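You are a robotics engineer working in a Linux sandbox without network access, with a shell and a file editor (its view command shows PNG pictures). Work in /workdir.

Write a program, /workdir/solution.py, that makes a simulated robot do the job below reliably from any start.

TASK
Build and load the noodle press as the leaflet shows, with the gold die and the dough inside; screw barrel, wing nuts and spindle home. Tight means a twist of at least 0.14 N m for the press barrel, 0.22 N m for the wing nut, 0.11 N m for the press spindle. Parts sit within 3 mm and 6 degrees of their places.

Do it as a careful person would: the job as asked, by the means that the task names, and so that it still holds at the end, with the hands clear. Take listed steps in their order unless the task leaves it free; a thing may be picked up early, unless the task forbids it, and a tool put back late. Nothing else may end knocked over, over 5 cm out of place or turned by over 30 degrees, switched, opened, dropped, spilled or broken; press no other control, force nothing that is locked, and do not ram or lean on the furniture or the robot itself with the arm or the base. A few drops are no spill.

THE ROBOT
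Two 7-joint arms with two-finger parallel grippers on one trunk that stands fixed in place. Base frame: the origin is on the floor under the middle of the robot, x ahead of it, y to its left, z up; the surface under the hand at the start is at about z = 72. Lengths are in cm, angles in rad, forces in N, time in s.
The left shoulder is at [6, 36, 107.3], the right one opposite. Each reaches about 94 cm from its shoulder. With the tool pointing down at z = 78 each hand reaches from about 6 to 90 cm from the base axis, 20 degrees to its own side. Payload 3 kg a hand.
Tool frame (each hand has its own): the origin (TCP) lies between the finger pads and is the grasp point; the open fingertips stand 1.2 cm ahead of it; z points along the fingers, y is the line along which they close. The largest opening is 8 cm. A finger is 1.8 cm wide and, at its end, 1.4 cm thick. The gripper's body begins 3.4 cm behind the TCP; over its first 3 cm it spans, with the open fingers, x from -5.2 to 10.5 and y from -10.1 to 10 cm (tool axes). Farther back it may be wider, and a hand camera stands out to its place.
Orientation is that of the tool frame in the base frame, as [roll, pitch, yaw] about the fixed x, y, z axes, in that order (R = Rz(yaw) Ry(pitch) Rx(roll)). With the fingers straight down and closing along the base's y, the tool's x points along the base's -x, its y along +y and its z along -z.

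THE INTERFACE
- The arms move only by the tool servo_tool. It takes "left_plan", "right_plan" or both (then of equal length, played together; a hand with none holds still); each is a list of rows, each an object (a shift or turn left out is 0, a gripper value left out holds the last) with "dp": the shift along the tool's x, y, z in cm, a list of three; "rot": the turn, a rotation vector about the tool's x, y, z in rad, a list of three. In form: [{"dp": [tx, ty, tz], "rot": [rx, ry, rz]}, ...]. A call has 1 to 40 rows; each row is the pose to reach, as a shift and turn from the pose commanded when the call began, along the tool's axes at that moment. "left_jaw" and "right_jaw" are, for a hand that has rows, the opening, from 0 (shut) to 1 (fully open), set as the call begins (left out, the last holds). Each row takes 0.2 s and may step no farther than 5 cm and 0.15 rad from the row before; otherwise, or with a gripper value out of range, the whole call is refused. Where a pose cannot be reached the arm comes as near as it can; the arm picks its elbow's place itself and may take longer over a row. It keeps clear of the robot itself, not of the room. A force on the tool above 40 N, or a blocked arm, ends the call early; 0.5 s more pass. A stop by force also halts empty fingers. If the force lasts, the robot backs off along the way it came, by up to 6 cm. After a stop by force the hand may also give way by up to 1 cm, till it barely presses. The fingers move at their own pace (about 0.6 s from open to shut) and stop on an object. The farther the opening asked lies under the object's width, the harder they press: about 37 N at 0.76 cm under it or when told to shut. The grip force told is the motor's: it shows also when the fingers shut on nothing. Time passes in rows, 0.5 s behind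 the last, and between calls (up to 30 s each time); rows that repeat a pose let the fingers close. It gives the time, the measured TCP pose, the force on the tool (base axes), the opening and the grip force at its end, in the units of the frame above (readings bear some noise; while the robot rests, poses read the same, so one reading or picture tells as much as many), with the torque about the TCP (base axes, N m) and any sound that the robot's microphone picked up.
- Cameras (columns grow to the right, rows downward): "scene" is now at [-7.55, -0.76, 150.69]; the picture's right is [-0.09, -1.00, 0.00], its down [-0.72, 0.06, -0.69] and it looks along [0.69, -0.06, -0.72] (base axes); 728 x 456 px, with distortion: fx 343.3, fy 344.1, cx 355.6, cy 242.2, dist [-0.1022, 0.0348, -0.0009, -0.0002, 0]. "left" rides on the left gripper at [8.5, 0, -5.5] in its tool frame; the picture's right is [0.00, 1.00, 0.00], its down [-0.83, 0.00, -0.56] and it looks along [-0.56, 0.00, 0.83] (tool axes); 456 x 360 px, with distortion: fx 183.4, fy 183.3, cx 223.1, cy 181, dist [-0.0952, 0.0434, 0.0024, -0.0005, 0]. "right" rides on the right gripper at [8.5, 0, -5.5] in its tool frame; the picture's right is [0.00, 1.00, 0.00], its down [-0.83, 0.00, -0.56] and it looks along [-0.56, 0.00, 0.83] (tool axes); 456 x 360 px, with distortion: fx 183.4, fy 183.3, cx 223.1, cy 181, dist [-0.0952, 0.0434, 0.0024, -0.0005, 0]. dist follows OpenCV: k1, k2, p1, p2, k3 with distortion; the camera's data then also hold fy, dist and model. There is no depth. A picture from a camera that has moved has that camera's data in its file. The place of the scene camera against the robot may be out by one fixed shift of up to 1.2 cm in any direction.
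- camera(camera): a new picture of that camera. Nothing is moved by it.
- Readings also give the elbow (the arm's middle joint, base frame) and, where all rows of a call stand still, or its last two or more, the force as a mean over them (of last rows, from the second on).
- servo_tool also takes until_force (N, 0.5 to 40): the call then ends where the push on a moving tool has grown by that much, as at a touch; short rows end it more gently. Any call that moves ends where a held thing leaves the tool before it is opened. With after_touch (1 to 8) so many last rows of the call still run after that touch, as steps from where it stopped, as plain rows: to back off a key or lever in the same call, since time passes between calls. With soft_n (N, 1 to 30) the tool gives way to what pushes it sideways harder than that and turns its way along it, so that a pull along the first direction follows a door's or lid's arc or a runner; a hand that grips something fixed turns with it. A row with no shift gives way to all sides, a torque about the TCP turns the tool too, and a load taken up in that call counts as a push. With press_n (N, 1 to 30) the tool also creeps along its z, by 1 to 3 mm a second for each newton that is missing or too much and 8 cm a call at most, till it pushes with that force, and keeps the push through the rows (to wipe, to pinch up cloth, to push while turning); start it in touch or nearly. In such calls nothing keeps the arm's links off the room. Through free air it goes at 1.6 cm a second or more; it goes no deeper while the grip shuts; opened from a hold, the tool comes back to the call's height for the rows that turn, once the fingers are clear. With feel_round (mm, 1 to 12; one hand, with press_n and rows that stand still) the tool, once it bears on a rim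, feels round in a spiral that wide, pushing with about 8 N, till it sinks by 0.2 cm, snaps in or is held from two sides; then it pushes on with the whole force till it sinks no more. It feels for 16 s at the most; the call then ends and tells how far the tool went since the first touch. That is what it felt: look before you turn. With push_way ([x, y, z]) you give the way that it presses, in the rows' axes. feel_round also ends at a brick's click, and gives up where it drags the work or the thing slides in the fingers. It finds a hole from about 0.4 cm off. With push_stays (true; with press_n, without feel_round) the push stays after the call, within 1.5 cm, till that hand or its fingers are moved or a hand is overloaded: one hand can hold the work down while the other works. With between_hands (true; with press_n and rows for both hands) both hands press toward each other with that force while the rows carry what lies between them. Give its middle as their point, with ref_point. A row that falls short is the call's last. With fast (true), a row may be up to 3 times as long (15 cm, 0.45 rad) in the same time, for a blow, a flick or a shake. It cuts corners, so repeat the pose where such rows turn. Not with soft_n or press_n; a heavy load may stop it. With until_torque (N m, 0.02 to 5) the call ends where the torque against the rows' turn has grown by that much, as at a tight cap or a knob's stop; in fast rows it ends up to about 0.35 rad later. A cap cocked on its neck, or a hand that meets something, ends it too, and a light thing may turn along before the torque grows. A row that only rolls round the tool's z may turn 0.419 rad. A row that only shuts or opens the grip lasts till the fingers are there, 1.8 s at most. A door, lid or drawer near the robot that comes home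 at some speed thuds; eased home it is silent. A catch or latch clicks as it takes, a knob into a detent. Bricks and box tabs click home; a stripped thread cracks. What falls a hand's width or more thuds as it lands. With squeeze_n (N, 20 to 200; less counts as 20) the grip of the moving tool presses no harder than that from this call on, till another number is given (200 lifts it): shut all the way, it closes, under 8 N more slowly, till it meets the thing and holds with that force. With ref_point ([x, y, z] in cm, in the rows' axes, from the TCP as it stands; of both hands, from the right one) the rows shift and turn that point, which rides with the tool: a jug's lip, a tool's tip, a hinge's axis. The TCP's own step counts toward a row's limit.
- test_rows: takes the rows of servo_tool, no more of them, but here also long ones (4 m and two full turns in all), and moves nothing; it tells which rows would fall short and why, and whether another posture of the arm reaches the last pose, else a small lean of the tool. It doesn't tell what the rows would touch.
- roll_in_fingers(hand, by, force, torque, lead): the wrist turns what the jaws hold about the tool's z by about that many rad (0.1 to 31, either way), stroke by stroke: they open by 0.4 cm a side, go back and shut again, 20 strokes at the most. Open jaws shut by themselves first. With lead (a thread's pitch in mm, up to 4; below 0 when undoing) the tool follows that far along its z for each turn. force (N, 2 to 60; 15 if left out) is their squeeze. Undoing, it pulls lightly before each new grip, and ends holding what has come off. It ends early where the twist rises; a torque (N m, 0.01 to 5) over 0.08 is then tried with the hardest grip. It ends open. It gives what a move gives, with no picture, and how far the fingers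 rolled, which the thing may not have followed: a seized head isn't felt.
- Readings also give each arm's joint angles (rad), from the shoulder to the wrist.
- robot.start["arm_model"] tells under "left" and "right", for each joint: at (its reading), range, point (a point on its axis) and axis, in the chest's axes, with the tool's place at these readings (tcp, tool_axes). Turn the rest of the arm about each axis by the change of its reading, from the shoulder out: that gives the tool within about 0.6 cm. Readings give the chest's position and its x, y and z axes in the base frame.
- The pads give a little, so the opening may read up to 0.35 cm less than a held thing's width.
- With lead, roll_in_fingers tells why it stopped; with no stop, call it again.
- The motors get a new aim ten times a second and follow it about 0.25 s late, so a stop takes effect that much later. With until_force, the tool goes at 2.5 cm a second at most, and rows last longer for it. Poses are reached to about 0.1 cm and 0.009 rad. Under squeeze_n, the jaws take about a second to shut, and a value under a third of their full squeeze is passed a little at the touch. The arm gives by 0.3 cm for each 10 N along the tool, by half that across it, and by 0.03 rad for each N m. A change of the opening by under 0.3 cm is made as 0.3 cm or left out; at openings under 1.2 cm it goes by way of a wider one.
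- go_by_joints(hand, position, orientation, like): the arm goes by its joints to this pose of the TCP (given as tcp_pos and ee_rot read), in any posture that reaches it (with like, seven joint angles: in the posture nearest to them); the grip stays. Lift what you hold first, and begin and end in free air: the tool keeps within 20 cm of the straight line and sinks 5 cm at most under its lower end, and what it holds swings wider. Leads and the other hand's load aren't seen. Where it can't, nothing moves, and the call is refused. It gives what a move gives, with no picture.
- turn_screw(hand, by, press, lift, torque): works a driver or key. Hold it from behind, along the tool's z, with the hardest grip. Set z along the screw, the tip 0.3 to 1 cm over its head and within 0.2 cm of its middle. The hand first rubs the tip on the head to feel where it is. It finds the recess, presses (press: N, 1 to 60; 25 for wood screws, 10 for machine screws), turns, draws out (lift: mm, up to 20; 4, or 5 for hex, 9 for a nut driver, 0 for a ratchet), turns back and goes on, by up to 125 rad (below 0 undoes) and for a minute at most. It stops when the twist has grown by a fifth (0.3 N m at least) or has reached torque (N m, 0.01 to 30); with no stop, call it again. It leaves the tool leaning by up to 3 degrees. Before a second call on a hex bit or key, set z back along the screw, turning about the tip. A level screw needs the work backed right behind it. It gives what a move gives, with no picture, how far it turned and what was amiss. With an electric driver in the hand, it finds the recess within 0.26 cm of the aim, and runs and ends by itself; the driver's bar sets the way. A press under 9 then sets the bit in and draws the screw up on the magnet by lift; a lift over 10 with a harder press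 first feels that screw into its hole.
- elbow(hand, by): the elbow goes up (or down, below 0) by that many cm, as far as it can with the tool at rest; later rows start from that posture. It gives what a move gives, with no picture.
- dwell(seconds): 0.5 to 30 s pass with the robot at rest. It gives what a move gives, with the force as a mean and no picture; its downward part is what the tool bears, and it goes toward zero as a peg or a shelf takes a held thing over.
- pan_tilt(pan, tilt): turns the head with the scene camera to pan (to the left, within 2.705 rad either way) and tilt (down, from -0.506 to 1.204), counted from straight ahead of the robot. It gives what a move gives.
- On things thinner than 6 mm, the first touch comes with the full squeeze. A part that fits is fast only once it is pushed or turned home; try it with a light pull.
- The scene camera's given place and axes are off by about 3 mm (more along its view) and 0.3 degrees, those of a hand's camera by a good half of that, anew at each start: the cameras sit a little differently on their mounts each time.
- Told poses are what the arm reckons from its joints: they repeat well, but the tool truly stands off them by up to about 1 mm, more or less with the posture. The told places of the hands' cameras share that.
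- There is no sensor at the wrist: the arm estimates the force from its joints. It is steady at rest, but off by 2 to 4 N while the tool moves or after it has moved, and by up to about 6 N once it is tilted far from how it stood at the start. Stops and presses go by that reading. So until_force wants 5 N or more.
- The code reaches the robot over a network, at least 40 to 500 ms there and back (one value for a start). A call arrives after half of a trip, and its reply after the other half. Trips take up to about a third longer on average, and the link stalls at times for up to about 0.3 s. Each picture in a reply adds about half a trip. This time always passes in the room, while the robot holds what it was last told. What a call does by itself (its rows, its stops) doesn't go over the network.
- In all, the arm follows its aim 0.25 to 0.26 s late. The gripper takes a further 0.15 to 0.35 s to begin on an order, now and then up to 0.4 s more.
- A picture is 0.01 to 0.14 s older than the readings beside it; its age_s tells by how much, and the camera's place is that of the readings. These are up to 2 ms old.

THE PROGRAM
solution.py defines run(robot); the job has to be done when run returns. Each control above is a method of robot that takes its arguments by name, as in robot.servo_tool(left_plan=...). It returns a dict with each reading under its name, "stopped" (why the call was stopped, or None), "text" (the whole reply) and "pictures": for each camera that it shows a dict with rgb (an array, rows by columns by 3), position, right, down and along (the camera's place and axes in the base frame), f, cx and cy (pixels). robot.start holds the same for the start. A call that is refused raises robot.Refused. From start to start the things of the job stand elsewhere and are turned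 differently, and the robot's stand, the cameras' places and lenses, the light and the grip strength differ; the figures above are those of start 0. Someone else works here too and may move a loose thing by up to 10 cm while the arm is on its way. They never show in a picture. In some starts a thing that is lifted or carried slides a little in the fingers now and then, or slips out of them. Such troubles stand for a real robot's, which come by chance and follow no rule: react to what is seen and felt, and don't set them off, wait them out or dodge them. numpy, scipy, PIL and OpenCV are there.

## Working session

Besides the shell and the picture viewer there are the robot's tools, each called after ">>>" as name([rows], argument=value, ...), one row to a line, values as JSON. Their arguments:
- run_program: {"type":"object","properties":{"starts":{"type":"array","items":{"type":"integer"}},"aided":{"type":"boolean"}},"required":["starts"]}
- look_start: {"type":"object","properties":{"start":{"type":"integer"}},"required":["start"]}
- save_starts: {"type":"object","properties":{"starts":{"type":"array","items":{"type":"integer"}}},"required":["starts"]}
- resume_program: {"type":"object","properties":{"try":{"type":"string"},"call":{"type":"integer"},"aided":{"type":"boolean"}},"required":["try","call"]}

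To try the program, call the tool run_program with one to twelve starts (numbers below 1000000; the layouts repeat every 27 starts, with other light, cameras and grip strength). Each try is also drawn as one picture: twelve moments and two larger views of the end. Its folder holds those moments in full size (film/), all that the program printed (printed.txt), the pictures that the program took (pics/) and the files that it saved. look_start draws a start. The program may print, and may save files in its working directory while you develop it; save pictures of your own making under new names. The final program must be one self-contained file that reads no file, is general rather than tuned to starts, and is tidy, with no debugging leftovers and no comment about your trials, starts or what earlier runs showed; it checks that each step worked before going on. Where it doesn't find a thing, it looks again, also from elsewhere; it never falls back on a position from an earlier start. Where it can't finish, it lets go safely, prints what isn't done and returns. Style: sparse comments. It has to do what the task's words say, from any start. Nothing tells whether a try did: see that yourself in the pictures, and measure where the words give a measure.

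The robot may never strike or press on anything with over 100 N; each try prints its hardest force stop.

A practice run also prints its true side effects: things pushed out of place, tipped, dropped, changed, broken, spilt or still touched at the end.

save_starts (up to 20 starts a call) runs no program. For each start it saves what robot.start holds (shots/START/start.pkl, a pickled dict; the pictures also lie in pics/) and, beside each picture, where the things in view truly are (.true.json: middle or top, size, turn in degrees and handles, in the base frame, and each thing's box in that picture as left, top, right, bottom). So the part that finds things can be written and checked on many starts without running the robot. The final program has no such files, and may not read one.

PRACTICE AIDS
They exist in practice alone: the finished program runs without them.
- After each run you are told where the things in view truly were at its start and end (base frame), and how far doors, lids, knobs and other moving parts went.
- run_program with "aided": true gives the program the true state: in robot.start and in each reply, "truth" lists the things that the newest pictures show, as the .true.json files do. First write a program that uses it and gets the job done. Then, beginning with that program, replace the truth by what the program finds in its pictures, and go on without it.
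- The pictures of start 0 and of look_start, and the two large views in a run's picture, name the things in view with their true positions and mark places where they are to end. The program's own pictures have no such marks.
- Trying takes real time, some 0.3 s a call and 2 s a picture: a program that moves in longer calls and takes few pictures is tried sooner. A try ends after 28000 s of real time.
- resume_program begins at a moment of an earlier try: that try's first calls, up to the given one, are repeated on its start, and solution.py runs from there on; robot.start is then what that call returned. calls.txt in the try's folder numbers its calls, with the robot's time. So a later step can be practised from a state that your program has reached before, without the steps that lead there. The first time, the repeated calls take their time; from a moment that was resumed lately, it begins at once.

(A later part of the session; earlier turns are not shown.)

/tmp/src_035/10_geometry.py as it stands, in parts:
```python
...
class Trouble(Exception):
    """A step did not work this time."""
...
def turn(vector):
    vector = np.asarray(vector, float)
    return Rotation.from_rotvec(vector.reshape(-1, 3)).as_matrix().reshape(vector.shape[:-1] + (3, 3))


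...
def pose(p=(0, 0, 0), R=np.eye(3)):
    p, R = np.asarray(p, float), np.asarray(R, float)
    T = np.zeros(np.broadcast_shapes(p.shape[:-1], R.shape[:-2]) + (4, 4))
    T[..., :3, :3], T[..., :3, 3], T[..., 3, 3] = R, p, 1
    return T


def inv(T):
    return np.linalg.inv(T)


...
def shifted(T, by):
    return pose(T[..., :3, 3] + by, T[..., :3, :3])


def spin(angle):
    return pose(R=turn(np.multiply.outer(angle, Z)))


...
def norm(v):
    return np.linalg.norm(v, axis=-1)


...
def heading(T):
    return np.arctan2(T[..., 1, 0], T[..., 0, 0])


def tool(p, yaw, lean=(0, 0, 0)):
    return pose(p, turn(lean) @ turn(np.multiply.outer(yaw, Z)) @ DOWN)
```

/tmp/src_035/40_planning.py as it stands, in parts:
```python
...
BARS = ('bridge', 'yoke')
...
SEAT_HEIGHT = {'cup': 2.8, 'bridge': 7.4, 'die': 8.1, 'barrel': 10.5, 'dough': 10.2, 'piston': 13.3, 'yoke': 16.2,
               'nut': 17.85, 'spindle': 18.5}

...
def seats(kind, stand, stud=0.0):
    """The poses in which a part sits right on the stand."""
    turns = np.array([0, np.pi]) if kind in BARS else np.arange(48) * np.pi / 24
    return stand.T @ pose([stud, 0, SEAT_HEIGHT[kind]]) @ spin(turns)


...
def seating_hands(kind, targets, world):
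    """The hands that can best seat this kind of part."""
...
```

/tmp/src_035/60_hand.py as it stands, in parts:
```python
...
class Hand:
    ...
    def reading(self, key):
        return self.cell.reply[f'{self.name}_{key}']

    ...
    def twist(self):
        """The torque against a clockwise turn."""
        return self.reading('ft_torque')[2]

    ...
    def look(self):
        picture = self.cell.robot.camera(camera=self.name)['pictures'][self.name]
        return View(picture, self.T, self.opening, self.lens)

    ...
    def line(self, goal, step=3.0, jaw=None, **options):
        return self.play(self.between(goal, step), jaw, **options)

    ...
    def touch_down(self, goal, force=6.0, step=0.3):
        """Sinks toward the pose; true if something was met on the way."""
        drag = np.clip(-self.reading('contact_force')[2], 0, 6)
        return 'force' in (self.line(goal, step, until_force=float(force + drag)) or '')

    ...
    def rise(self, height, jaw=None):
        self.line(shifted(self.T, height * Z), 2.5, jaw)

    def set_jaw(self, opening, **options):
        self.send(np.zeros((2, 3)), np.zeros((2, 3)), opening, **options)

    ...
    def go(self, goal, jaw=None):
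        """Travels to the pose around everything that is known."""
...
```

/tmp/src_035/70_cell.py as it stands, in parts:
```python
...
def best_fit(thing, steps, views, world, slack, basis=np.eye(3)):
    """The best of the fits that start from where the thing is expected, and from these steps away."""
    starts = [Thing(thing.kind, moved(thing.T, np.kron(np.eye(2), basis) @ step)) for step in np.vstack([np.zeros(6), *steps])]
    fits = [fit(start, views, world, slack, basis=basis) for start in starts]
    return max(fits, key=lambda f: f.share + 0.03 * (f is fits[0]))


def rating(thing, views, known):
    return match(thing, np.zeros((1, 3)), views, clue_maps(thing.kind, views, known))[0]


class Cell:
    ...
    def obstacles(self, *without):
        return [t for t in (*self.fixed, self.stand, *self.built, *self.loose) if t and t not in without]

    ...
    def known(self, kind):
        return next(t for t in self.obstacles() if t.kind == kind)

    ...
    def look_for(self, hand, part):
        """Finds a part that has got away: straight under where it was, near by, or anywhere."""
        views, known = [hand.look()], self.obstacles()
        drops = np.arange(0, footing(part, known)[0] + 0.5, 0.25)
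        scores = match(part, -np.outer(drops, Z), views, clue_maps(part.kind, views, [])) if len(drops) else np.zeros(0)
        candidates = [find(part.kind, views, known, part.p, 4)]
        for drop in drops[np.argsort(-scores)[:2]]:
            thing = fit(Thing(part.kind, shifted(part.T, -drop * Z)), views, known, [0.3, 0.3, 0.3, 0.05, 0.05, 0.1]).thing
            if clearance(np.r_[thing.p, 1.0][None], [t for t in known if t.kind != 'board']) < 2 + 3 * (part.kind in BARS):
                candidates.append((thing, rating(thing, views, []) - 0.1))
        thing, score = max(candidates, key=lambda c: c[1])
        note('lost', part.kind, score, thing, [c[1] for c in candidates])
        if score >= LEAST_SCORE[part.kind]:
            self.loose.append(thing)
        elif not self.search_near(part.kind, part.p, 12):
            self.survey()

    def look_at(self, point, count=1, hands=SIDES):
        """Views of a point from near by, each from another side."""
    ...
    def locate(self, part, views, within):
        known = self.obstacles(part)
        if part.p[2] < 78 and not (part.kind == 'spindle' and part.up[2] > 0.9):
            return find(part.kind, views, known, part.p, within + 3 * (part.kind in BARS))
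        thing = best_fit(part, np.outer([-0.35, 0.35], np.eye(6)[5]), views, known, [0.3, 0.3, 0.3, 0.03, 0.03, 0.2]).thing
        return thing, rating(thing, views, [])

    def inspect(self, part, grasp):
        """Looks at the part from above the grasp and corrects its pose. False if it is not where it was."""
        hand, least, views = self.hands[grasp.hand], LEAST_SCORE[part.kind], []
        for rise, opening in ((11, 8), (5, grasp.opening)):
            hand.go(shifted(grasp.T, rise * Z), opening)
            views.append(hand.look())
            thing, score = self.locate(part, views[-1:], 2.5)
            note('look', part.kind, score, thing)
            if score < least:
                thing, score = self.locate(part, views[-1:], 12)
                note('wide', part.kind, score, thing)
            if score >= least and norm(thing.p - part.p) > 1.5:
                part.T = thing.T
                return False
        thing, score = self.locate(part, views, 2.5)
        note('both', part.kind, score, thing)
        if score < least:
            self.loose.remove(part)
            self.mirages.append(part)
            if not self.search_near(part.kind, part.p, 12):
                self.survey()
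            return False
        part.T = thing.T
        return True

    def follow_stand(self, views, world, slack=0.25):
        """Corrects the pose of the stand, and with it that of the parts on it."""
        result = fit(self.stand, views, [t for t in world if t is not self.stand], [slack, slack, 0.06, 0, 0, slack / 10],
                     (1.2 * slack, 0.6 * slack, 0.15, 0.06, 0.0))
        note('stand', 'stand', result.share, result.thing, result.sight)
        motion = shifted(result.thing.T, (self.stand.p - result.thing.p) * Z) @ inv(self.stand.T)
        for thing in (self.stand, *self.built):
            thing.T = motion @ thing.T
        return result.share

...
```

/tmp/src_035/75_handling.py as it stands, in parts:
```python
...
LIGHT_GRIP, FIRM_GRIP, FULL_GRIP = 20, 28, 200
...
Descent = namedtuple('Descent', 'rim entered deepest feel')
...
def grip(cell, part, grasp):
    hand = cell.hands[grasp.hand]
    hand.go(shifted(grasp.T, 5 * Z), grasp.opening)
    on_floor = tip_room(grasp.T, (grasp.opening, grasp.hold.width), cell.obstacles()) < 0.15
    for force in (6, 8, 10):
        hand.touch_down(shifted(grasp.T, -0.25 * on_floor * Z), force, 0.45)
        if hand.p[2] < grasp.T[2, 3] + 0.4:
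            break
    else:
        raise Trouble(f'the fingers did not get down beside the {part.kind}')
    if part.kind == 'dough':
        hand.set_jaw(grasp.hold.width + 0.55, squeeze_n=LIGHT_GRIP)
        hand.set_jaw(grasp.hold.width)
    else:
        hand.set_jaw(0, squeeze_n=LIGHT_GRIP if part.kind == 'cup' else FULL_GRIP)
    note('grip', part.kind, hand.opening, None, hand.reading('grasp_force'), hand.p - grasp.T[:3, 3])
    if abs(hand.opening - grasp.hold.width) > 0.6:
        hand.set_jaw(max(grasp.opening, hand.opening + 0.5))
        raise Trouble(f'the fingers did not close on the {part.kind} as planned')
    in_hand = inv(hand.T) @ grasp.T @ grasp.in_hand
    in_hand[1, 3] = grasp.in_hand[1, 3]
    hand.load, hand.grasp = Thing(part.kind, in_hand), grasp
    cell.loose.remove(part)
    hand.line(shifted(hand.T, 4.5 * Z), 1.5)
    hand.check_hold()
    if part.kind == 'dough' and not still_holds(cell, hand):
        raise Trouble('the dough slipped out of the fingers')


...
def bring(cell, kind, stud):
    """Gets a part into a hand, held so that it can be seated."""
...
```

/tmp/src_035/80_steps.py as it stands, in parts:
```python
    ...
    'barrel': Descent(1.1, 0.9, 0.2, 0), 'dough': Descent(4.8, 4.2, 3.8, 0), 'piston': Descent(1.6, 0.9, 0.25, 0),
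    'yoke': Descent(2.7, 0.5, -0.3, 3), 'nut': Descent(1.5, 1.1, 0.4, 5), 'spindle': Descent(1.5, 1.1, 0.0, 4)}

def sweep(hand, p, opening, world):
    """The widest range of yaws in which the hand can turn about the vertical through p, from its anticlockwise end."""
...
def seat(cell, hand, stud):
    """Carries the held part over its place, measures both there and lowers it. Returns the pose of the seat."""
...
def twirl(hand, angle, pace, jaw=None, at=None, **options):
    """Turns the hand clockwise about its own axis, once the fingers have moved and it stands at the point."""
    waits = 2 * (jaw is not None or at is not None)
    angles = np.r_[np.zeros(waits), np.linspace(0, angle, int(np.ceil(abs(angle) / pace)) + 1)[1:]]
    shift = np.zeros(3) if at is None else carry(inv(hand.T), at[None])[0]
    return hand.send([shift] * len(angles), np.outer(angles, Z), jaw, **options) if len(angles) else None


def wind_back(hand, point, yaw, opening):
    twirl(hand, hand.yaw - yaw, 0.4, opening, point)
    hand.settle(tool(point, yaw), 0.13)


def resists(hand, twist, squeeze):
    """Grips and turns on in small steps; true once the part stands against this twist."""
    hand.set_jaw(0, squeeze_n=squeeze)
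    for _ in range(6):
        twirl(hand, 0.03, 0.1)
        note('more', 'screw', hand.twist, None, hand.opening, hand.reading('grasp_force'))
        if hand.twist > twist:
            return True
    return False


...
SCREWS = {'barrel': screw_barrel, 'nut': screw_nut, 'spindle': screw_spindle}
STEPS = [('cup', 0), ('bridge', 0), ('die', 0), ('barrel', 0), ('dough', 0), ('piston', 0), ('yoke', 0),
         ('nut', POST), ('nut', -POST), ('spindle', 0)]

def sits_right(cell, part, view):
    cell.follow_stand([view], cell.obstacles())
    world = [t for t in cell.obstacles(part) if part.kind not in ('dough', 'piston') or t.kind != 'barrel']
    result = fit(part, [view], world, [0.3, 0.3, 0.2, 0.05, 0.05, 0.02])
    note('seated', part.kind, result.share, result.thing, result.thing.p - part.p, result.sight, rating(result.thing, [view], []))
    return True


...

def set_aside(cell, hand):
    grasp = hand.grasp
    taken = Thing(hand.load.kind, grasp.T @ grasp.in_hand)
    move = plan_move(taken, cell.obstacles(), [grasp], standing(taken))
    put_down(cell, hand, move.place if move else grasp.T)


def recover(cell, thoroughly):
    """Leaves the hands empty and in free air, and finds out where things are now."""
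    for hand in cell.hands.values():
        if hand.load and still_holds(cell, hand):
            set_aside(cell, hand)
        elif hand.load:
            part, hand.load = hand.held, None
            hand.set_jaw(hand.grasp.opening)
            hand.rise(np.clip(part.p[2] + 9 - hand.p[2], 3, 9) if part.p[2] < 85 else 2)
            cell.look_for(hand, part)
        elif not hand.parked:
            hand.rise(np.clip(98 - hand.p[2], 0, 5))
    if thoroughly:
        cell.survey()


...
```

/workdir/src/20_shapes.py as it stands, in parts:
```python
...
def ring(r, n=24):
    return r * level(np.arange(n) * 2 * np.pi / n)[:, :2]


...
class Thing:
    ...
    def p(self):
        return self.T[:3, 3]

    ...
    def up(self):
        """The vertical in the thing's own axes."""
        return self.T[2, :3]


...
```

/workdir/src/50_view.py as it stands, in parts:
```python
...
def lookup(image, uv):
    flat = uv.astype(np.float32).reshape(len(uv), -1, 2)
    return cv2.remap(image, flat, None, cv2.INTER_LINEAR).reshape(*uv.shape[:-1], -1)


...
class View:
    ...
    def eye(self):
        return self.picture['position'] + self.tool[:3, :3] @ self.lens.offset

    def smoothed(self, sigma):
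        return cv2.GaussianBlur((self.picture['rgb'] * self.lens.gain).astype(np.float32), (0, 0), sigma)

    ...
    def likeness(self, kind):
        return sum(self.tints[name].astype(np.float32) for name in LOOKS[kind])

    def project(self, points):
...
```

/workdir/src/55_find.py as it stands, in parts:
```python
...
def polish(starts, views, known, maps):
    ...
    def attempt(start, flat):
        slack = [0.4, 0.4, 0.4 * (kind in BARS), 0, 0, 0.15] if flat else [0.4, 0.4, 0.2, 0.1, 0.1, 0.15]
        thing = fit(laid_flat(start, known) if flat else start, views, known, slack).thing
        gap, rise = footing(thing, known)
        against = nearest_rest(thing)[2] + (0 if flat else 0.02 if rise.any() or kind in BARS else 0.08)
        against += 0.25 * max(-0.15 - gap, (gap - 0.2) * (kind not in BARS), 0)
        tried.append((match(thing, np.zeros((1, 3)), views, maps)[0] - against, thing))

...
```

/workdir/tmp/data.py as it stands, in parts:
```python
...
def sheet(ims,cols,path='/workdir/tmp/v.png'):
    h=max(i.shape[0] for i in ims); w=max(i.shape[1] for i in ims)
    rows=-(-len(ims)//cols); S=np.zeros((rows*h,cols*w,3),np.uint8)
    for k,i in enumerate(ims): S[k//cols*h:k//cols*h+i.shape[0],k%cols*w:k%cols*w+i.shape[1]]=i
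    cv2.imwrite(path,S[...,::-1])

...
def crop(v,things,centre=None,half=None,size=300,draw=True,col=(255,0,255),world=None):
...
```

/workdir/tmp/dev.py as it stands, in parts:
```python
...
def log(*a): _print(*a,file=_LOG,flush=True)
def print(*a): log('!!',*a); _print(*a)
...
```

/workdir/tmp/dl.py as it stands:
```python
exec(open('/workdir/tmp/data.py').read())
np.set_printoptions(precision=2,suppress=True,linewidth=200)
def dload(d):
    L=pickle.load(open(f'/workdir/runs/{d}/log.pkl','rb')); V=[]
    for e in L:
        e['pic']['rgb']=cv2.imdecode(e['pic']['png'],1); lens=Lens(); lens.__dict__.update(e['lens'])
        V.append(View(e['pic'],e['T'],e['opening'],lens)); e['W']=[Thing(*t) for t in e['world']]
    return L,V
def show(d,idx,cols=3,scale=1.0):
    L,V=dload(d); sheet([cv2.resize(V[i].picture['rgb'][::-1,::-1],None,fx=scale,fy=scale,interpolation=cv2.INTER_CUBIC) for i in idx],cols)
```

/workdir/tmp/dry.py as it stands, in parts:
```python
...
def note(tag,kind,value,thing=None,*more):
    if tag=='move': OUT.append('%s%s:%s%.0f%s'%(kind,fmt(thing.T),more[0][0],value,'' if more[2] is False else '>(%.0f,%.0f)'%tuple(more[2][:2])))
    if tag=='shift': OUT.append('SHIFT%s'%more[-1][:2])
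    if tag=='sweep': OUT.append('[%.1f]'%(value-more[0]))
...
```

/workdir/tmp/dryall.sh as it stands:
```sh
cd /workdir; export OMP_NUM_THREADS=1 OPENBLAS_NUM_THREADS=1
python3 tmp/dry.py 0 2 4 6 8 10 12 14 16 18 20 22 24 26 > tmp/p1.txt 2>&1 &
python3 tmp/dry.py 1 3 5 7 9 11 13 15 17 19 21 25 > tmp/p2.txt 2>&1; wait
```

View /workdir/tmp/v.png

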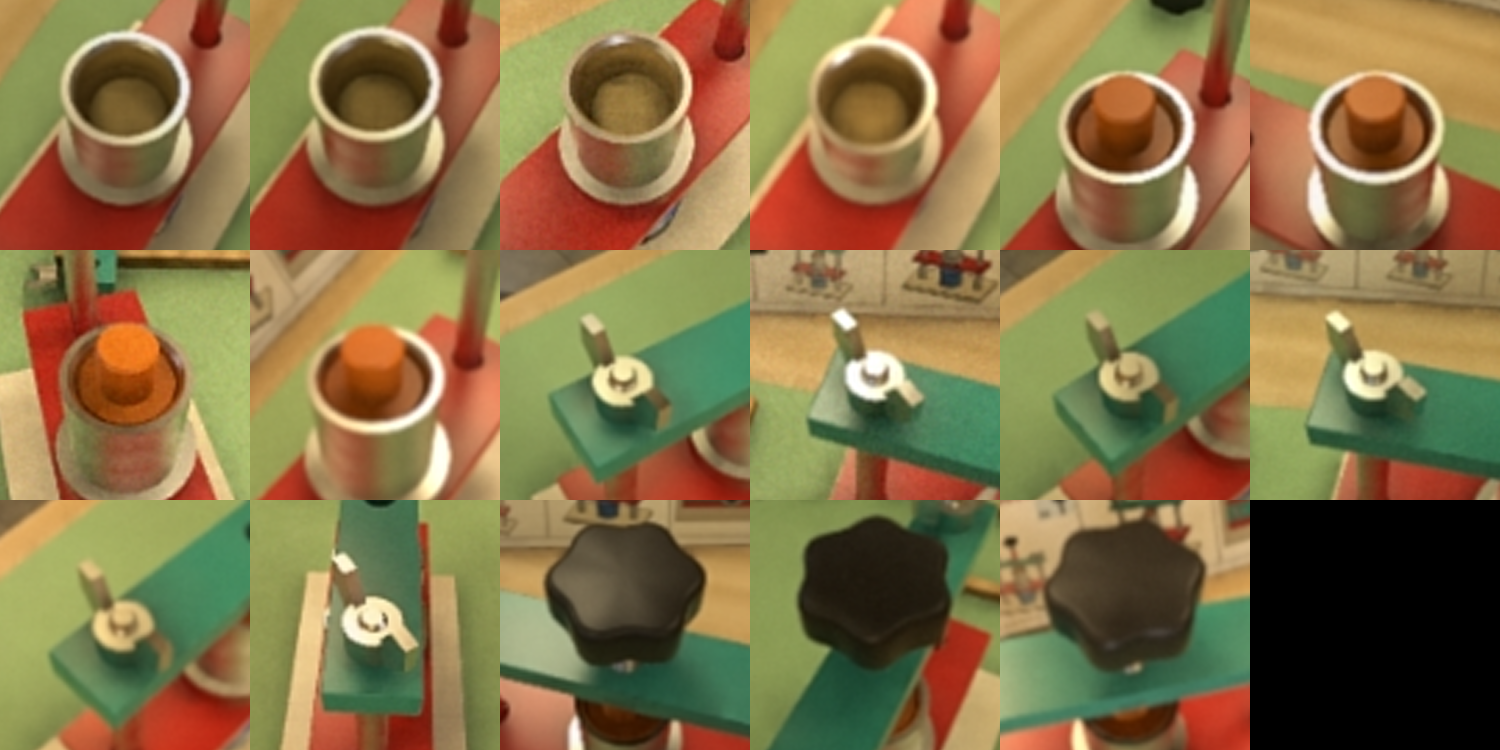

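```bash
cd /workdir; cat > tmp/t.py <<'E'
exec(open('/workdir/tmp/dl.py').read())
ims=[]; ORDER=['cup','bridge','die','barrel','dough','piston','yoke','nut','spindle']
def measure(part,views,world):
    turns=np.outer([-0.35,0.35],np.eye(6)[5])*(part.kind in('nut','spindle'))
    r=best_fit(part,turns,views,world,[0.3,0.3,0.2,0.04,0.04,0.2 if part.kind in('nut','spindle') else .02])
    return 'sh %.2f n%3d rat %.2f off %s t%.0f'%(r.share,r.sight,rating(r.thing,views,[]),r.thing.p-part.p,np.degrees(np.arccos(r.thing.T[2,2])))
for d in ('035_start6','035_start9','035_start11','035_start14'):
    L,V=dload(d); prev=None
    for i,e in enumerate(L):
        for tag,k,T in e['notes']:
            if tag=='seated':
                st=[T2 for t2,k2,T2 in e['notes'] if t2=='stand'][-1]; st[2,3]=72.6
                old=next(w for w in e['W'] if w.kind=='stand'); M=st@inv(old.T)
                W=[Thing(w.kind,M@w.T) if w.p[2]>75.2 and norm((w.p-old.p)[:2])<8 or w is old else w for w in e['W']]
                th=next(w for w in W[::-1] if w.kind==k and norm(w.p-T[:3,3])<1.5); W.remove(th)
                if k=='nut':
                    t=min([t for t in e['truth'] if t['name']=='wing nut'],key=lambda t:norm(th.p-t['centre'])); th.T=pose(th.p,turn(Z*(np.radians(t['yaw'])+.2)))
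                if k=='spindle': th.T[2,3]=90.6
                if k=='dough':
                    for v,name in ((V[i],'full'),(V[prev],'empty')):
                        P=np.c_[ring(0.9,12),np.full(12,1.55)]+th.p; top=th.p[2]+3.2
                        mouth_=P+(v.eye-P)*((top-P[:,2])/(v.eye[2]-P[:,2]))[:,None]; ok=norm((mouth_-th.p)[:,:2])<1.6
                        c=lookup(v.smoothed(.7),v.project(P[ok])[None])[0]; f=np.log(c+12)
                        print(d,name,ok.sum(),c.mean(0),c.std(0),'%.2f %.2f'%((f[:,0]-f[:,1]).mean(),(f[:,1]-f[:,2]).mean()))
                        ims.append(crop(v,[th],size=250,draw=False,half=35))
                else: print(d[4:],k.ljust(7),measure(th,[V[i]],W),'| absent:',measure(th,[V[prev]],W) if prev else '')
                prev=i
sheet(ims,4)
E
python3 tmp/t.py | sort -k2,2 -s
```

```text
start6 barrel  sh 0.71 n124 rat 0.64 off [ 0.05 -0.05  0.02] t0 | absent: sh 0.18 n141 rat 0.13 off [ 0.1   0.05 -0.19] t0
start9 barrel  sh 0.69 n136 rat 0.63 off [ 0.05 -0.05  0.11] t0 | absent: sh 0.11 n149 rat 0.02 off [ 0.48 -0.14  0.26] t2
start11 barrel  sh 0.69 n123 rat 0.68 off [ 0.04 -0.04  0.08] t0 | absent: sh 0.19 n164 rat 0.17 off [0.09 0.04 0.24] t2
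start14 barrel  sh 0.68 n124 rat 0.68 off [0.05 0.01 0.04] t0 | absent: sh 0.19 n160 rat 0.22 off [-0.24 -0.09  0.17] t2
start6 bridge  sh 0.88 n168 rat 0.81 off [-0.05  0.   -0.01] t0 | absent: sh 0.19 n239 rat -0.03 off [-0.49 -0.03 -0.16] t7
start9 bridge  sh 0.89 n165 rat 0.85 off [-0.03  0.04 -0.02] t0 | absent: sh 0.27 n213 rat 0.02 off [-0.13 -0.21 -0.12] t1
start11 bridge  sh 0.85 n164 rat 0.78 off [ 0.04  0.   -0.03] t1 | absent: sh 0.13 n207 rat -0.13 off [ 0.16 -0.18  0.04] t1
start14 bridge  sh 0.88 n167 rat 0.85 off [-0.05 -0.04  0.03] t0 | absent: sh 0.20 n206 rat -0.05 off [-0.32 -0.01  0.49] t5
start6 cup     sh 0.53 n115 rat 0.90 off [-0.   -0.04 -0.03] t1 | absent: 
start9 cup     sh 0.56 n112 rat 0.94 off [-0.    0.03 -0.01] t1 | absent: 
start11 cup     sh 0.51 n114 rat 0.90 off [ 0.04 -0.08  0.03] t1 | absent: 
start14 cup     sh 0.50 n115 rat 0.94 off [ 0.03 -0.01 -0.11] t1 | absent: 
start6 die     sh 0.73 n 32 rat 0.83 off [-0.01  0.   -0.03] t1 | absent: sh 0.85 n 34 rat 0.59 off [-0.09  0.44  0.12] t1
start9 die     sh 0.70 n 32 rat 0.99 off [-0.05  0.11  0.09] t2 | absent: sh 0.87 n 34 rat 0.59 off [-0.06  0.46  0.11] t1
start11 die     sh 0.76 n 33 rat 0.88 off [ 0.01 -0.04  0.08] t1 | absent: sh 0.84 n 35 rat 0.58 off [-0.14  0.45  0.13] t1
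start14 die     sh 0.68 n 32 rat 0.82 off [-0.06 -0.05 -0.02] t1 | absent: sh 0.85 n 35 rat 0.57 off [-0.01  0.45  0.17] t0
035_start6 empty 7 [103.18  71.81  13.27] [4.64 3.36 1.06] 0.32 1.20
035_start9 empty 7 [94.8  65.68 10.87] [5.88 4.23 1.27] 0.32 1.22
035_start11 empty 8 [95.41 67.14 14.1 ] [9.91 7.28 2.23] 0.31 1.11
035_start14 empty 8 [102.44  71.13  12.59] [5.97 4.58 1.87] 0.32 1.22
035_start6 full 11 [108.81  87.85  36.39] [7.37 6.32 3.63] 0.19 0.73
035_start9 full 10 [102.41  83.52  34.93] [9.29 8.68 5.84] 0.18 0.71
035_start11 full 11 [109.7   90.63  39.39] [6.76 6.04 3.16] 0.17 0.69
035_start14 full 12 [111.51  89.61  36.49] [10.46  9.15  4.69] 0.20 0.74
start6 nut     sh 0.70 n 24 rat 0.64 off [ 0.15 -0.08 -0.  ] t0 | absent: sh 0.16 n 43 rat 0.09 off [-0.01  0.32  0.1 ] t1
start6 nut     sh 0.69 n 22 rat 0.71 off [-0.08  0.02  0.09] t1 | absent: sh 0.18 n 12 rat 0.19 off [-0.05 -0.06 -0.03] t0
start9 nut     sh 0.63 n 22 rat 0.60 off [ 0.06 -0.1   0.06] t1 | absent: sh 0.17 n 41 rat 0.05 off [-0.07  0.23  0.07] t0
start9 nut     sh 0.67 n 22 rat 0.62 off [-0.07  0.04  0.08] t1 | absent: sh 0.14 n  3 rat -0.07 off [-0.1  -0.05 -0.02] t0
start14 nut     sh 0.59 n 23 rat 0.63 off [ 0.1  -0.12  0.05] t0 | absent: sh 0.11 n 41 rat -0.02 off [-0.12  0.19 -0.12] t0
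start14 nut     sh 0.65 n 23 rat 0.66 off [ 0.04 -0.03  0.16] t1 | absent: sh 0.00 n  0 rat -0.04 off [0. 0. 0.] t0
start6 piston  sh 0.68 n 19 rat 0.53 off [ 0.04  0.03 -0.05] t1 | absent: sh 0.24 n 18 rat 0.13 off [ 0.33 -0.06  0.05] t0
start9 piston  sh 0.62 n 19 rat 0.55 off [ 0.08  0.01 -0.07] t1 | absent: sh 0.28 n 18 rat 0.18 off [ 0.05  0.05 -0.03] t0
start11 piston  sh 0.73 n 19 rat 0.78 off [0.05 0.02 0.05] t1 | absent: sh 0.18 n 19 rat 0.13 off [ 0.04 -0.13  0.06] t0
start14 piston  sh 0.69 n 19 rat 0.50 off [ 0.04  0.09 -0.01] t0 | absent: sh 0.28 n 18 rat 0.20 off [-0.01 -0.06  0.02] t0
start6 spindle sh 0.55 n 70 rat 0.49 off [-0.08  0.09 -0.03] t5 | absent: sh 0.18 n 77 rat -0.14 off [ 0.22 -0.09  0.1 ] t1
start9 spindle sh 0.56 n 62 rat 0.70 off [-0.04 -0.03 -0.04] t1 | absent: sh 0.22 n 75 rat -0.12 off [-0.18 -0.01 -0.18] t4
start14 spindle sh 0.54 n 72 rat 0.52 off [-0.01 -0.01 -0.09] t3 | absent: sh 0.22 n 57 rat 0.02 off [-0.63  0.11  0.06] t1
start6 yoke    sh 0.83 n107 rat 1.00 off [ 0.03 -0.02 -0.05] t0 | absent: sh 0.16 n129 rat -0.05 off [ 0.3  -0.05 -0.17] t3
start9 yoke    sh 0.82 n104 rat 1.02 off [-0.03  0.03 -0.03] t0 | absent: sh 0.11 n154 rat -0.05 off [0.15 0.03 0.21] t2
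start11 yoke    sh 0.71 n110 rat 0.86 off [-0.01 -0.05 -0.08] t0 | absent: sh 0.15 n133 rat -0.02 off [ 0.02 -0.18 -0.37] t3
start14 yoke    sh 0.86 n110 rat 0.99 off [-0.02 -0.04 -0.16] t0 | absent: sh 0.18 n140 rat -0.07 off [-0.41 -0.39  0.11] t3
```

View /workdir/tmp/v.png

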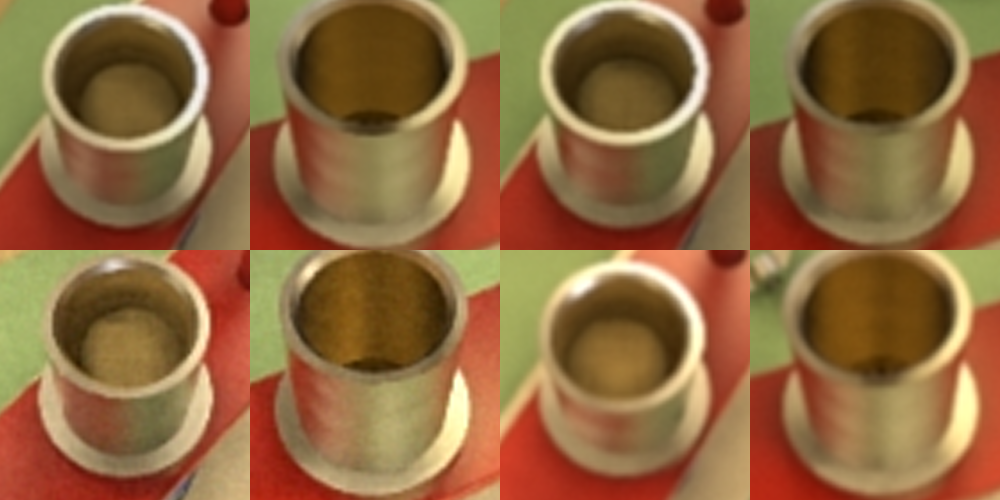

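```bash
cd /workdir; python3 - <<'E'
p='/workdir/src/40_planning.py'; s=open(p).read()
s=s.replace("'nut': 17.85, 'spindle': 18.5}","'nut': 17.85, 'spindle': 18.0}")
open(p,'w').write(s)

p='/workdir/src/55_find.py'; s=open(p).read()
s=s.replace("(0 if flat else 0.02 if rise.any() or kind in BARS else 0.08)","(0 if flat else 0.02 if rise.any() or kind in BARS else 0.15 if kind == 'spindle' else 0.08)")
open(p,'w').write(s)

p='/workdir/src/70_cell.py'; s=open(p).read()
s=s.replace('''        views, known = [hand.look()], self.obstacles()
        drops =''','''        views, known = [hand.look()], self.obstacles()
        if part.kind == 'dough' and norm((part.p - self.stand.p)[:2]) < 4 and self.dough_is_in(self.look_at(self.known('barrel').p)):
            return self.loose.append(Thing('dough', seats('dough', self.stand)[0]))
        drops =''')
s=s.replace('''            note('look', part.kind, score, thing)
            if score < least:
                thing, score = self.locate(part, views[-1:], 12)
                note('wide', part.kind, score, thing)
            if score >= least and norm(thing.p - part.p) > 1.5:
                part.T = thing.T
                return False
        thing, score = self.locate(part, views, 2.5)
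        note('both', part.kind, score, thing)
        if score < least:
''','''            note('look', part.kind, score, thing)
            if score < 0.85 * least:
                thing, score = self.locate(part, views[-1:], 12)
                note('wide', part.kind, score, thing)
            if score >= least and norm(thing.p - part.p) > 1.5:
                part.T = thing.T
                return False
        thing, score = self.locate(part, views, 2.5)
        note('both', part.kind, score, thing)
        if score < 0.85 * least:
''')
s=s.replace('''    def follow_stand(self, views''','''    def dough_is_in(self, views):
        """The empty bore mirrors the gold die; dough that is stuck in the mouth is bright."""
        barrel, shares = self.known('barrel'), []
        points = barrel.p + np.c_[ring(0.9, 12), np.full(12, 1.25)]
        for view in views:
            at_mouth = points + (view.eye - points) * 1.65 / (view.eye[2] - points[0, 2])
            uv = view.project(points[norm((at_mouth - barrel.p)[:, :2]) < 1.55])
            if len(uv):
                shares += list(lookup(view.likeness('die') + view.likeness('dough'), uv[None]).ravel())
        note('bore', 'dough', np.mean(shares), None, len(shares))
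        return len(shares) > 2 and np.mean(shares) < 0.45

    def follow_stand(self, views''')
open(p,'w').write(s)

p='/workdir/src/75_handling.py'; s=open(p).read()
s=s.replace('''    if part.kind == 'dough':
        hand.set_jaw(grasp.hold.width + 0.55, squeeze_n=LIGHT_GRIP)
        hand.set_jaw(grasp.hold.width)
    else:
        hand.set_jaw(0, squeeze_n=LIGHT_GRIP if part.kind == 'cup' else FULL_GRIP)
''','''    if on_floor:
        hand.rise(0.1)
    if part.kind == 'dough':
        for _ in range(4):
            if hand.opening > grasp.hold.width + 0.1:
                hand.set_jaw(grasp.hold.width + 0.55, squeeze_n=LIGHT_GRIP)
                hand.set_jaw(grasp.hold.width)
    else:
        hand.set_jaw(0, squeeze_n=LIGHT_GRIP if part.kind == 'cup' else FULL_GRIP)
''')
s=s.replace('''    hand.load, hand.grasp = Thing(part.kind, in_hand), grasp
    cell.loose.remove(part)
''','''    if part.p[2] > 80 and 'force' in (hand.line(shifted(hand.T, 0.6 * Z), 0.15, until_force=14) or ''):
        hand.set_jaw(grasp.opening)
        raise Trouble(f'the {part.kind} does not come off')
    hand.load, hand.grasp = Thing(part.kind, in_hand), grasp
    cell.loose.remove(part)
''')
open(p,'w').write(s)

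p='/workdir/src/80_steps.py'; s=open(p).read()
s=s.replace("'nut': Descent(1.5, 1.1, 0.4, 5), 'spindle': Descent(1.5, 1.1, 0.0, 4)}","""'nut': Descent(1.5, 1.1, 0.4, 5), 'spindle': Descent(2.0, 1.4, 0.45, 4)}
# turn, travel: how far the part turns and sinks at the least; rise: the TCP above it; opening, jaw: to wind back and to drive it
Thread = namedtuple('Thread', 'tight turn travel rise opening jaw pace options')
THREADS = {
    'barrel': Thread(0.14, 18, 0.2, 2.75, 5.0, 0, 0.3, dict(squeeze_n=FIRM_GRIP, until_torque=0.55)),
    'nut': Thread(0.22, 44, 0.7, 0.42, 4.7, 1.9, 0.4, dict(squeeze_n=FIRM_GRIP, until_torque=0.8)),
    'spindle': Thread(0.11, 28, 0.6, 2.7, 5.2, 0, 0.25, dict(squeeze_n=LIGHT_GRIP, until_torque=0.5, press_n=3))}
TWIST_MARGIN = 0.25
# the half-open fingers drive a nut's wings like a fork: the wings' lag behind them as a stroke begins and ends
FORK_LAG = (0.25, 0.66)""")
a=s.index("def resists("); b=s.index("STEPS = [")
s=s[:a]+'''def resists(hand, twist):
    """Grips and turns on in small steps; true once the part stands against this twist."""
    hand.set_jaw(0)
    for _ in range(7):
        twirl(hand, 0.03, 0.1)
        note('more', 'screw', hand.twist, None, hand.opening, hand.reading('grasp_force'), twist)
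        if hand.twist > twist:
            return True
    return False


def start_thread(cell, hand, nut):
    """Turns the nut by the tips of its wings with a light push, so that the thread takes."""
    last = sweep(hand, nut.p + 0.3 * Z, THREADS['nut'].opening, cell.obstacles(nut))[1]
    angle = hand.yaw - last - (0.9 - np.pi / 2) % np.pi
    twirl(hand, angle, 0.4, press_n=4, squeeze_n=LIGHT_GRIP)
    nut.T = pose(nut.p) @ spin(hand.yaw + np.pi / 2)


def screw(cell, hand, part):
    """Turns the part stroke by stroke; true once it is tight."""
    thread, forked = THREADS[part.kind], part.kind == 'nut'
    first, last = sweep(hand, part.p + thread.rise * Z, thread.opening, cell.obstacles(part))
    note('sweep', part.kind, first, None, last)
    turned, idle = 0.0, [0.0]
    while turned < 1.7 * thread.turn:
        centre = part.p + (thread.rise + thread.travel * max(0, 1 - turned / thread.turn)) * Z
        start = first - (first - heading(part.T) + FORK_LAG[0]) % np.pi * forked
        wind_back(hand, centre, start, thread.opening)
        tight = thread.tight + TWIST_MARGIN + np.median(idle)
        if turned > thread.turn and resists(hand, tight):
            return True
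        stopped = twirl(hand, hand.yaw - last - 0.22, thread.pace, thread.jaw, **thread.options)
        note('stroke', part.kind, turned, None, hand.twist, hand.opening, hand.reading('grasp_force'), (stopped or '')[15:60], hand.p - part.p, hand.reading('contact_force'))
        turned += max(start - hand.yaw - np.ptp(FORK_LAG) * forked, 1)
        part.T = pose(part.p) @ spin(hand.yaw + FORK_LAG[1])
        if not stopped:
            idle.append(hand.twist)
        elif 'torque' in stopped and resists(hand, tight):
            return True
    return False


'''+s[b:]
a=s.index("def sits_right("); b=s.index("def set_aside(")
s=s[:a]+'''def is_near(part, place, height):
    off = part.p - place
    return norm(off[:2]) < (0.2 if part.kind == 'cup' else 0.35) and abs(off[2]) < height and part.up[2] > 0.99


def sits_right(cell, part, views):
    cell.follow_stand(views, cell.obstacles())
    if part.kind == 'dough':
        return cell.dough_is_in(views)
    turns = np.outer([-0.35, 0.35], np.eye(6)[5]) * (part.kind in THREADS)
    thing = best_fit(part, turns, views, cell.obstacles(part), [0.3, 0.3, 0.2, 0.03, 0.03, 0.2]).thing
    note('seated', part.kind, rating(thing, views, []), thing, thing.p - part.p)
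    return rating(thing, views, []) > (0.68 if part.kind == 'die' else 0.35) and is_near(thing, part.p, 0.3)


def reach_for(cell, part, stud):
    """Brings a hand down around a part that is on its thread."""
    world, thread = cell.obstacles(part), THREADS[part.kind]
    hand = cell.hands[seating_hands(part.kind, seats(part.kind, cell.stand, stud), world)[0]]
    centre = part.p + (thread.rise + thread.travel) * Z
    goal = tool(centre, np.mean(sweep(hand, centre, thread.opening, world)))
    hand.go(shifted(goal, 5 * Z), thread.opening + 0.6)
    if hand.touch_down(goal, 9, 0.4):
        raise Trouble(f'the fingers did not get down beside the {part.kind}')
    return hand


def install(cell, kind, stud):
    place = seats(kind, cell.stand, stud)[0]
    part = next((t for t in cell.built + cell.loose if t.kind == kind and is_near(t, place[:3, 3], 0.55)), None)
    if part is None:
        hand = bring(cell, kind, stud)
        part, hand.load = Thing(kind, seat(cell, hand, stud)), None
        cell.built.append(part)
        if kind == 'nut':
            start_thread(cell, hand, part)
    else:
        if part in cell.loose:
            cell.loose.remove(part)
            cell.built.append(part)
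        part.T = place @ spin((heading(part.T) - heading(place)) * (kind == 'nut'))
        if kind not in THREADS:
            return
        hand = reach_for(cell, part, stud)
    tight = kind not in THREADS or screw(cell, hand, part)
    hand.set_jaw(THREADS[kind].opening if kind in THREADS else min(hand.grasp.hold.width + 1.0, hand.grasp.hold.opening))
    hand.rise(6)
    if not (sits_right(cell, part, [hand.look()]) or sits_right(cell, part, cell.look_at(part.p + Z, 2, [hand.name]))):
        cell.built.remove(part)
        cell.look_for(hand, Thing(kind, shifted(part.T, (5 if kind == 'dough' else 1.5) * Z)))
        raise Trouble(f'the {kind} is not in its place')
    if not tight:
        raise Trouble(f'the {kind} is not tight')


'''+s[b:]
s=s.replace('''        elif not hand.parked:
            hand.rise(np.clip(98 - hand.p[2], 0, 5))
''','''        elif not hand.parked:
            if hand.reading('grasp_force') > 1:
                hand.set_jaw(hand.opening + 1)
            hand.rise(np.clip(98 - hand.p[2], 0, 5))
''')
open(p,'w').write(s)
E
sed -n '/^def start_thread/,/^STEPS/p' src/80_steps.py | head -5; cat tmp/dry.py | head -80
```

```text
def start_thread(cell, hand, nut):
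    """Turns the nut by the tips of its wings with a light push, so that the thread takes."""
    last = sweep(hand, nut.p + 0.3 * Z, THREADS['nut'].opening, cell.obstacles(nut))[1]
    angle = hand.yaw - last - (0.9 - np.pi / 2) % np.pi
    twirl(hand, angle, 0.4, press_n=4, squeeze_n=LIGHT_GRIP)
# kinematic dry run of the whole logic on true layouts
import sys,time,traceback
exec(open('/workdir/tmp/data.py').read())
np.set_printoptions(precision=1,suppress=True,linewidth=200)
OUT=[]
def fmt(T): return '(%.0f,%.0f)'%(T[0,3],T[1,3])
def note(tag,kind,value,thing=None,*more):
    if tag=='move': OUT.append('%s%s:%s%.0f%s'%(kind,fmt(thing.T),more[0][0],value,'' if more[2] is False else '>(%.0f,%.0f)'%tuple(more[2][:2])))
    if tag=='shift': OUT.append('SHIFT%s'%more[-1][:2])
    if tag=='sweep': OUT.append('[%.1f]'%(value-more[0]))
class Refused(Exception): pass
class Fake:
    Refused=Refused
    def __init__(s):
        s.T={'left':tool([57.5,18.6,104.2],0.),'right':tool([55,-26,104.3],0.)}; s.o={'left':8,'right':8}; s.t=0; s.roll={h:posture(h,s.T[h])[1] for h in s.T}; s.start=s.reply(); s.tw=0
    def reply(s):
        r=dict(stopped=None,time=s.t)
        for h,T in s.T.items():
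            r.update({h+'_tcp_pos':T[:3,3].copy(),h+'_ee_rot':Rotation.from_matrix(T[:3,:3]).as_euler('xyz'),h+'_opening':s.o[h],h+'_grasp_force':20,h+'_contact_force':[0,0,0],h+'_ft_torque':[0,0,1.0],h+'_joint angles':[0]*6+[float(posture(h,T)[1])]})
        return r
    def servo_tool(s,**k):
        for h in s.T:
            if h+'_plan' in k:
                rows=k[h+'_plan']; assert 1<=len(rows)<=40,len(rows)
                P=pose([r['dp'] for r in rows],turn(np.array([r['rot'] for r in rows]))); Q=np.concatenate([np.eye(4)[None],P]); d=inv(Q[:-1])@Q[1:]
                w=rotvec(d); only=(norm(d[:,:3,3])<1e-6)&(norm(w[:,:2])<1e-6)
                if (norm(d[:,:3,3])>5).any() or (norm(w)>np.where(only,0.419,0.15)).any(): OUT.append('REFUSED %.2f %.2f'%(norm(d[:,:3,3]).max(),norm(w).max()))
                sp=posture(h,s.T[h]@P)[0].min()
                if sp<-0.6: OUT.append('reach%.1f'%sp)
                s.T[h]=s.T[h]@P[-1]; s.t+=0.8+0.2*len(rows)
                if h+'_jaw' in k: s.o[h]=8*k[h+'_jaw'] or WIDTH[0]
        return s.reply()
WIDTH=[1]
_grip=grip
def grip(cell,part,grasp): WIDTH[0]=grasp.hold.width; return _grip(cell,part,grasp)
Hand.look=lambda s:None
Cell.locate=lambda s,part,views,within:(part,1)
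Cell.follow_stand=lambda *a:1
Cell.follow_load=lambda *a:1
sits_right=lambda *a:True
fit=lambda t,*a,**k:Fit(t,1,100)
def survey(s):
    if s.stand: raise SystemError('survey')
    s.overview_=[h.go(aimed(np.array([*LOOKOUTS[h.name][-1][:2],105]),0,.33),8) for h in sorted(s.hands.values(),key=lambda h:h.name)]
    s.fixed=[t for t in W if t.kind in FIXED[:4]]; s.stand=[t for t in W if t.kind=='stand'][0]; s.home=s.stand.p.copy(); s.loose=[t for t in W if t.kind not in FIXED]; C[0]=s
Cell.survey=survey
_print=print
def print(*a): OUT.append('!!'+' '.join(map(str,a)))
C=[None]
def layout(s):
    L=[]
    for f in glob.glob(f'/workdir/shots/{s}/pics/000_*.true.json'):
        T=json.load(open(f)); L.append(dict(truth=T['things'] if isinstance(T,dict) else T))
    for f in glob.glob(f'/workdir/runs/03[012]_start{s+27}/log.pkl'): L+=pickle.load(open(f,'rb'))[:8]
    L=all_truth(L); exec(open('/workdir/tmp/truthcell.py').read(),globals())
    return from_truth(L)
if __name__=='__main__':
  for s in (map(int,sys.argv[1:]) if sys.argv[1:] else range(27)):
    W=layout(s); OUT.clear(); t0=time.time(); r=Fake()
    try: run(r)
    except Exception as e: OUT.append('EXC '+traceback.format_exc()[-500:] if not isinstance(e,SystemError) else 'needs survey')
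    _print(s,'y0 %.0f'%C[0].home[1],'off',(C[0].stand.p-C[0].home)[:2],'%.0fs cpu %.0fs'%(r.t,time.time()-t0),' '.join(OUT),flush=True)
```

```bash
cd /workdir; python3 - <<'E'
p='/workdir/src/80_steps.py'; s=open(p).read()
s=s.replace('''    angle = hand.yaw - last - (0.9 - np.pi / 2) % np.pi
    twirl(hand, angle, 0.4, press_n=4, squeeze_n=LIGHT_GRIP)
''','''    twirl(hand, max(hand.yaw - last - 0.3, 0), 0.4, press_n=4, squeeze_n=LIGHT_GRIP)
''')
open(p,'w').write(s)
p='/workdir/src/70_cell.py'; s=open(p).read()
s=s.replace('''        if part.kind == 'dough' and norm((part.p - self.stand.p)[:2]) < 4 and self.dough_is_in(self.look_at(self.known('barrel').p)):
            return self.loose.append(Thing('dough', seats('dough', self.stand)[0]))
''','''        over_barrel = self.built and self.built[-1].kind == 'barrel' and norm((part.p - self.stand.p)[:2]) < 4
        if part.kind == 'dough' and over_barrel and self.dough_is_in(self.look_at(self.built[-1].p + 3 * Z)):
            return self.loose.append(Thing('dough', seats('dough', self.stand)[0]))
''')
open(p,'w').write(s)
E
cat > tmp/t.py <<'E'
exec(open('/workdir/tmp/dl.py').read())
def note(*a): print(a)
class C:
    def known(s,k): return s.b
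for d in ('035_start6','035_start9','035_start11','035_start14'):
    L,V=dload(d)
    for i,e in enumerate(L):
        for tag,k,T in e['notes']:
            if tag=='seated' and k in('barrel','dough'):
                if k=='barrel': c=C(); c.b=Thing(k,T)
                print(k,Cell.dough_is_in(c,[V[i]]))
E
python3 tmp/t.py; sed -i 's/^sits_right=lambda \*a:True/sits_right=lambda *a:True/' tmp/dry.py; time bash tmp/dryall.sh; cat tmp/p1.txt tmp/p2.txt | sed -E 's/[a-z]+\([-0-9,]+\):[lr][0-9]+(>\([-0-9,]+\))? ?//g' | cut -c1-200
```

```text
('bore', 'dough', np.float32(0.97114855), None, 7)
barrel False
('bore', 'dough', np.float32(0.13250229), None, 9)
dough True
('bore', 'dough', np.float32(0.96752053), None, 7)
barrel False
('bore', 'dough', np.float32(0.11735638), None, 9)
dough True
('bore', 'dough', np.float32(0.9748273), None, 8)
barrel False
('bore', 'dough', np.float32(0.12213775), None, 9)
dough True
('bore', 'dough', np.float32(0.96907616), None, 8)
barrel False
('bore', 'dough', np.float32(0.1751131), None, 12)
dough True
0 y0 2 off [-1.3 -2. ] 562s cpu 5s SHIFT[-2. -2.] [2.3] !!barrel: the barrel is not tight [2.3] !!barrel: the barrel is not tight [2.3] !!barrel: the barrel is not tight needs survey
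2 y0 -3 off [-1.9  3.7] 603s cpu 24s SHIFT[-4.  4.] [2.2] !!barrel: the barrel is not tight [2.2] !!barrel: the barrel is not tight [2.2] !!barrel: the barrel is not tight needs survey
4 y0 -8 off [-1.4  1. ] 679s cpu 28s SHIFT[-0. -4.] SHIFT[-2.  5.] [2.2] !!barrel: the barrel is not tight [2.2] !!barrel: the barrel is not tight [2.2] !!barrel: the barrel is not tight needs survey
6 y0 -3 off [0. 0.] 537s cpu 2s [2.2] !!barrel: the barrel is not tight [2.2] !!barrel: the barrel is not tight [2.2] !!barrel: the barrel is not tight needs survey
8 y0 2 off [-1.2 -4. ] 551s cpu 5s SHIFT[ 0. -4.] SHIFT[-2. -0.] [2.3] !!barrel: the barrel is not tight [2.3] !!barrel: the barrel is not tight [2.3] !!barrel: the barrel is not tight needs survey
10 y0 -3 off [0. 0.] 555s cpu 2s [2.2] !!barrel: the barrel is not tight [2.2] !!barrel: the barrel is not tight [2.2] !!barrel: the barrel is not tight needs survey
12 y0 -13 off [0. 0.] 533s cpu 3s [2.3] !!barrel: the barrel is not tight [2.3] !!barrel: the barrel is not tight [2.3] !!barrel: the barrel is not tight needs survey
14 y0 -3 off [0. 0.] 553s cpu 2s [2.2] !!barrel: the barrel is not tight [2.2] !!barrel: the barrel is not tight [2.2] !!barrel: the barrel is not tight needs survey
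16 y0 -8 off [0. 0.] 520s cpu 2s [2.3] !!barrel: the barrel is not tight [2.3] !!barrel: the barrel is not tight [2.3] !!barrel: the barrel is not tight needs survey
18 y0 -3 off [0. 0.] 553s cpu 2s [2.2] !!barrel: the barrel is not tight [2.2] !!barrel: the barrel is not tight [2.2] !!barrel: the barrel is not tight needs survey
20 y0 -3 off [0. 0.] 587s cpu 6s [2.2] !!barrel: the barrel is not tight [2.2] !!barrel: the barrel is not tight [2.2] !!barrel: the barrel is not tight needs survey
22 y0 2 off [-1.3 -2. ] 557s cpu 4s SHIFT[-2. -2.] [2.3] !!barrel: the barrel is not tight [2.3] !!barrel: the barrel is not tight [2.3] !!barrel: the barrel is not tight needs survey
24 y0 -8 off [-1.1 -1.9] 588s cpu 9s SHIFT[-2. -2.] [2.3] !!barrel: the barrel is not tight [2.3] !!barrel: the barrel is not tight [2.3] !!barrel: the barrel is not tight needs survey
26 y0 -8 off [-0. -4.] 582s cpu 5s SHIFT[-0. -4.] [2.3] !!barrel: the barrel is not tight [2.3] !!barrel: the barrel is not tight [2.3] !!barrel: the barrel is not tight needs survey
1 y0 -3 off [-1.  -2.9] 594s cpu 9s SHIFT[-2. -3.] reach-1.3 reach-0.9 [2.3] !!barrel: the barrel is not tight [2.3] !!barrel: the barrel is not tight [2.3] !!barrel: the barrel is not tight needs sur
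3 y0 -3 off [0. 0.] 553s cpu 2s [2.2] !!barrel: the barrel is not tight [2.2] !!barrel: the barrel is not tight [2.2] !!barrel: the barrel is not tight needs survey
5 y0 -8 off [-2.1  2.7] 605s cpu 9s SHIFT[-4.  3.] reach-0.6 [2.2] !!barrel: the barrel is not tight [2.2] !!barrel: the barrel is not tight [2.2] !!barrel: the barrel is not tight needs survey
7 y0 -8 off [-0.9 -3.9] 579s cpu 11s SHIFT[-2. -4.] [2.3] !!barrel: the barrel is not tight [2.3] !!barrel: the barrel is not tight [2.3] !!barrel: the barrel is not tight needs survey
9 y0 -3 off [0. 0.] 556s cpu 3s [2.2] !!barrel: the barrel is not tight [2.2] !!barrel: the barrel is not tight [2.2] !!barrel: the barrel is not tight needs survey
11 y0 -3 off [-2.1 -2.7] 612s cpu 7s SHIFT[-4. -3.] [2.2] !!barrel: the barrel is not tight [2.2] !!barrel: the barrel is not tight [2.2] !!barrel: the barrel is not tight needs survey
13 y0 -3 off [0. 0.] 591s cpu 4s [2.2] !!barrel: the barrel is not tight [2.2] !!barrel: the barrel is not tight [2.2] !!barrel: the barrel is not tight needs survey
15 y0 -3 off [-2.2  1.8] 578s cpu 11s SHIFT[-4.  2.] [2.3] !!barrel: the barrel is not tight [2.3] !!barrel: the barrel is not tight [2.3] !!barrel: the barrel is not tight needs survey
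17 y0 -8 off [0. 0.] 521s cpu 3s [2.3] !!barrel: the barrel is not tight [2.3] !!barrel: the barrel is not tight [2.3] !!barrel: the barrel is not tight needs survey
19 y0 -3 off [-1.1  0.9] 542s cpu 16s SHIFT[-2.  1.] [2.3] !!barrel: the barrel is not tight [2.3] !!barrel: the barrel is not tight [2.3] !!barrel: the barrel is not tight needs survey
21 y0 -3 off [-0. -3.] 637s cpu 29s SHIFT[ 0. -5.] SHIFT[-0.  2.] [2.2] !!barrel: the barrel is not tight [2.2] !!barrel: the barrel is not tight [2.2] !!barrel: the barrel is not tight needs survey
25 y0 -3 off [0. 0.] 539s cpu 1s [2.2] !!barrel: the barrel is not tight [2.2] !!barrel: the barrel is not tight [2.2] !!barrel: the barrel is not tight needs survey
real	1m45.452s
user	3m16.581s
sys	0m1.708s
```

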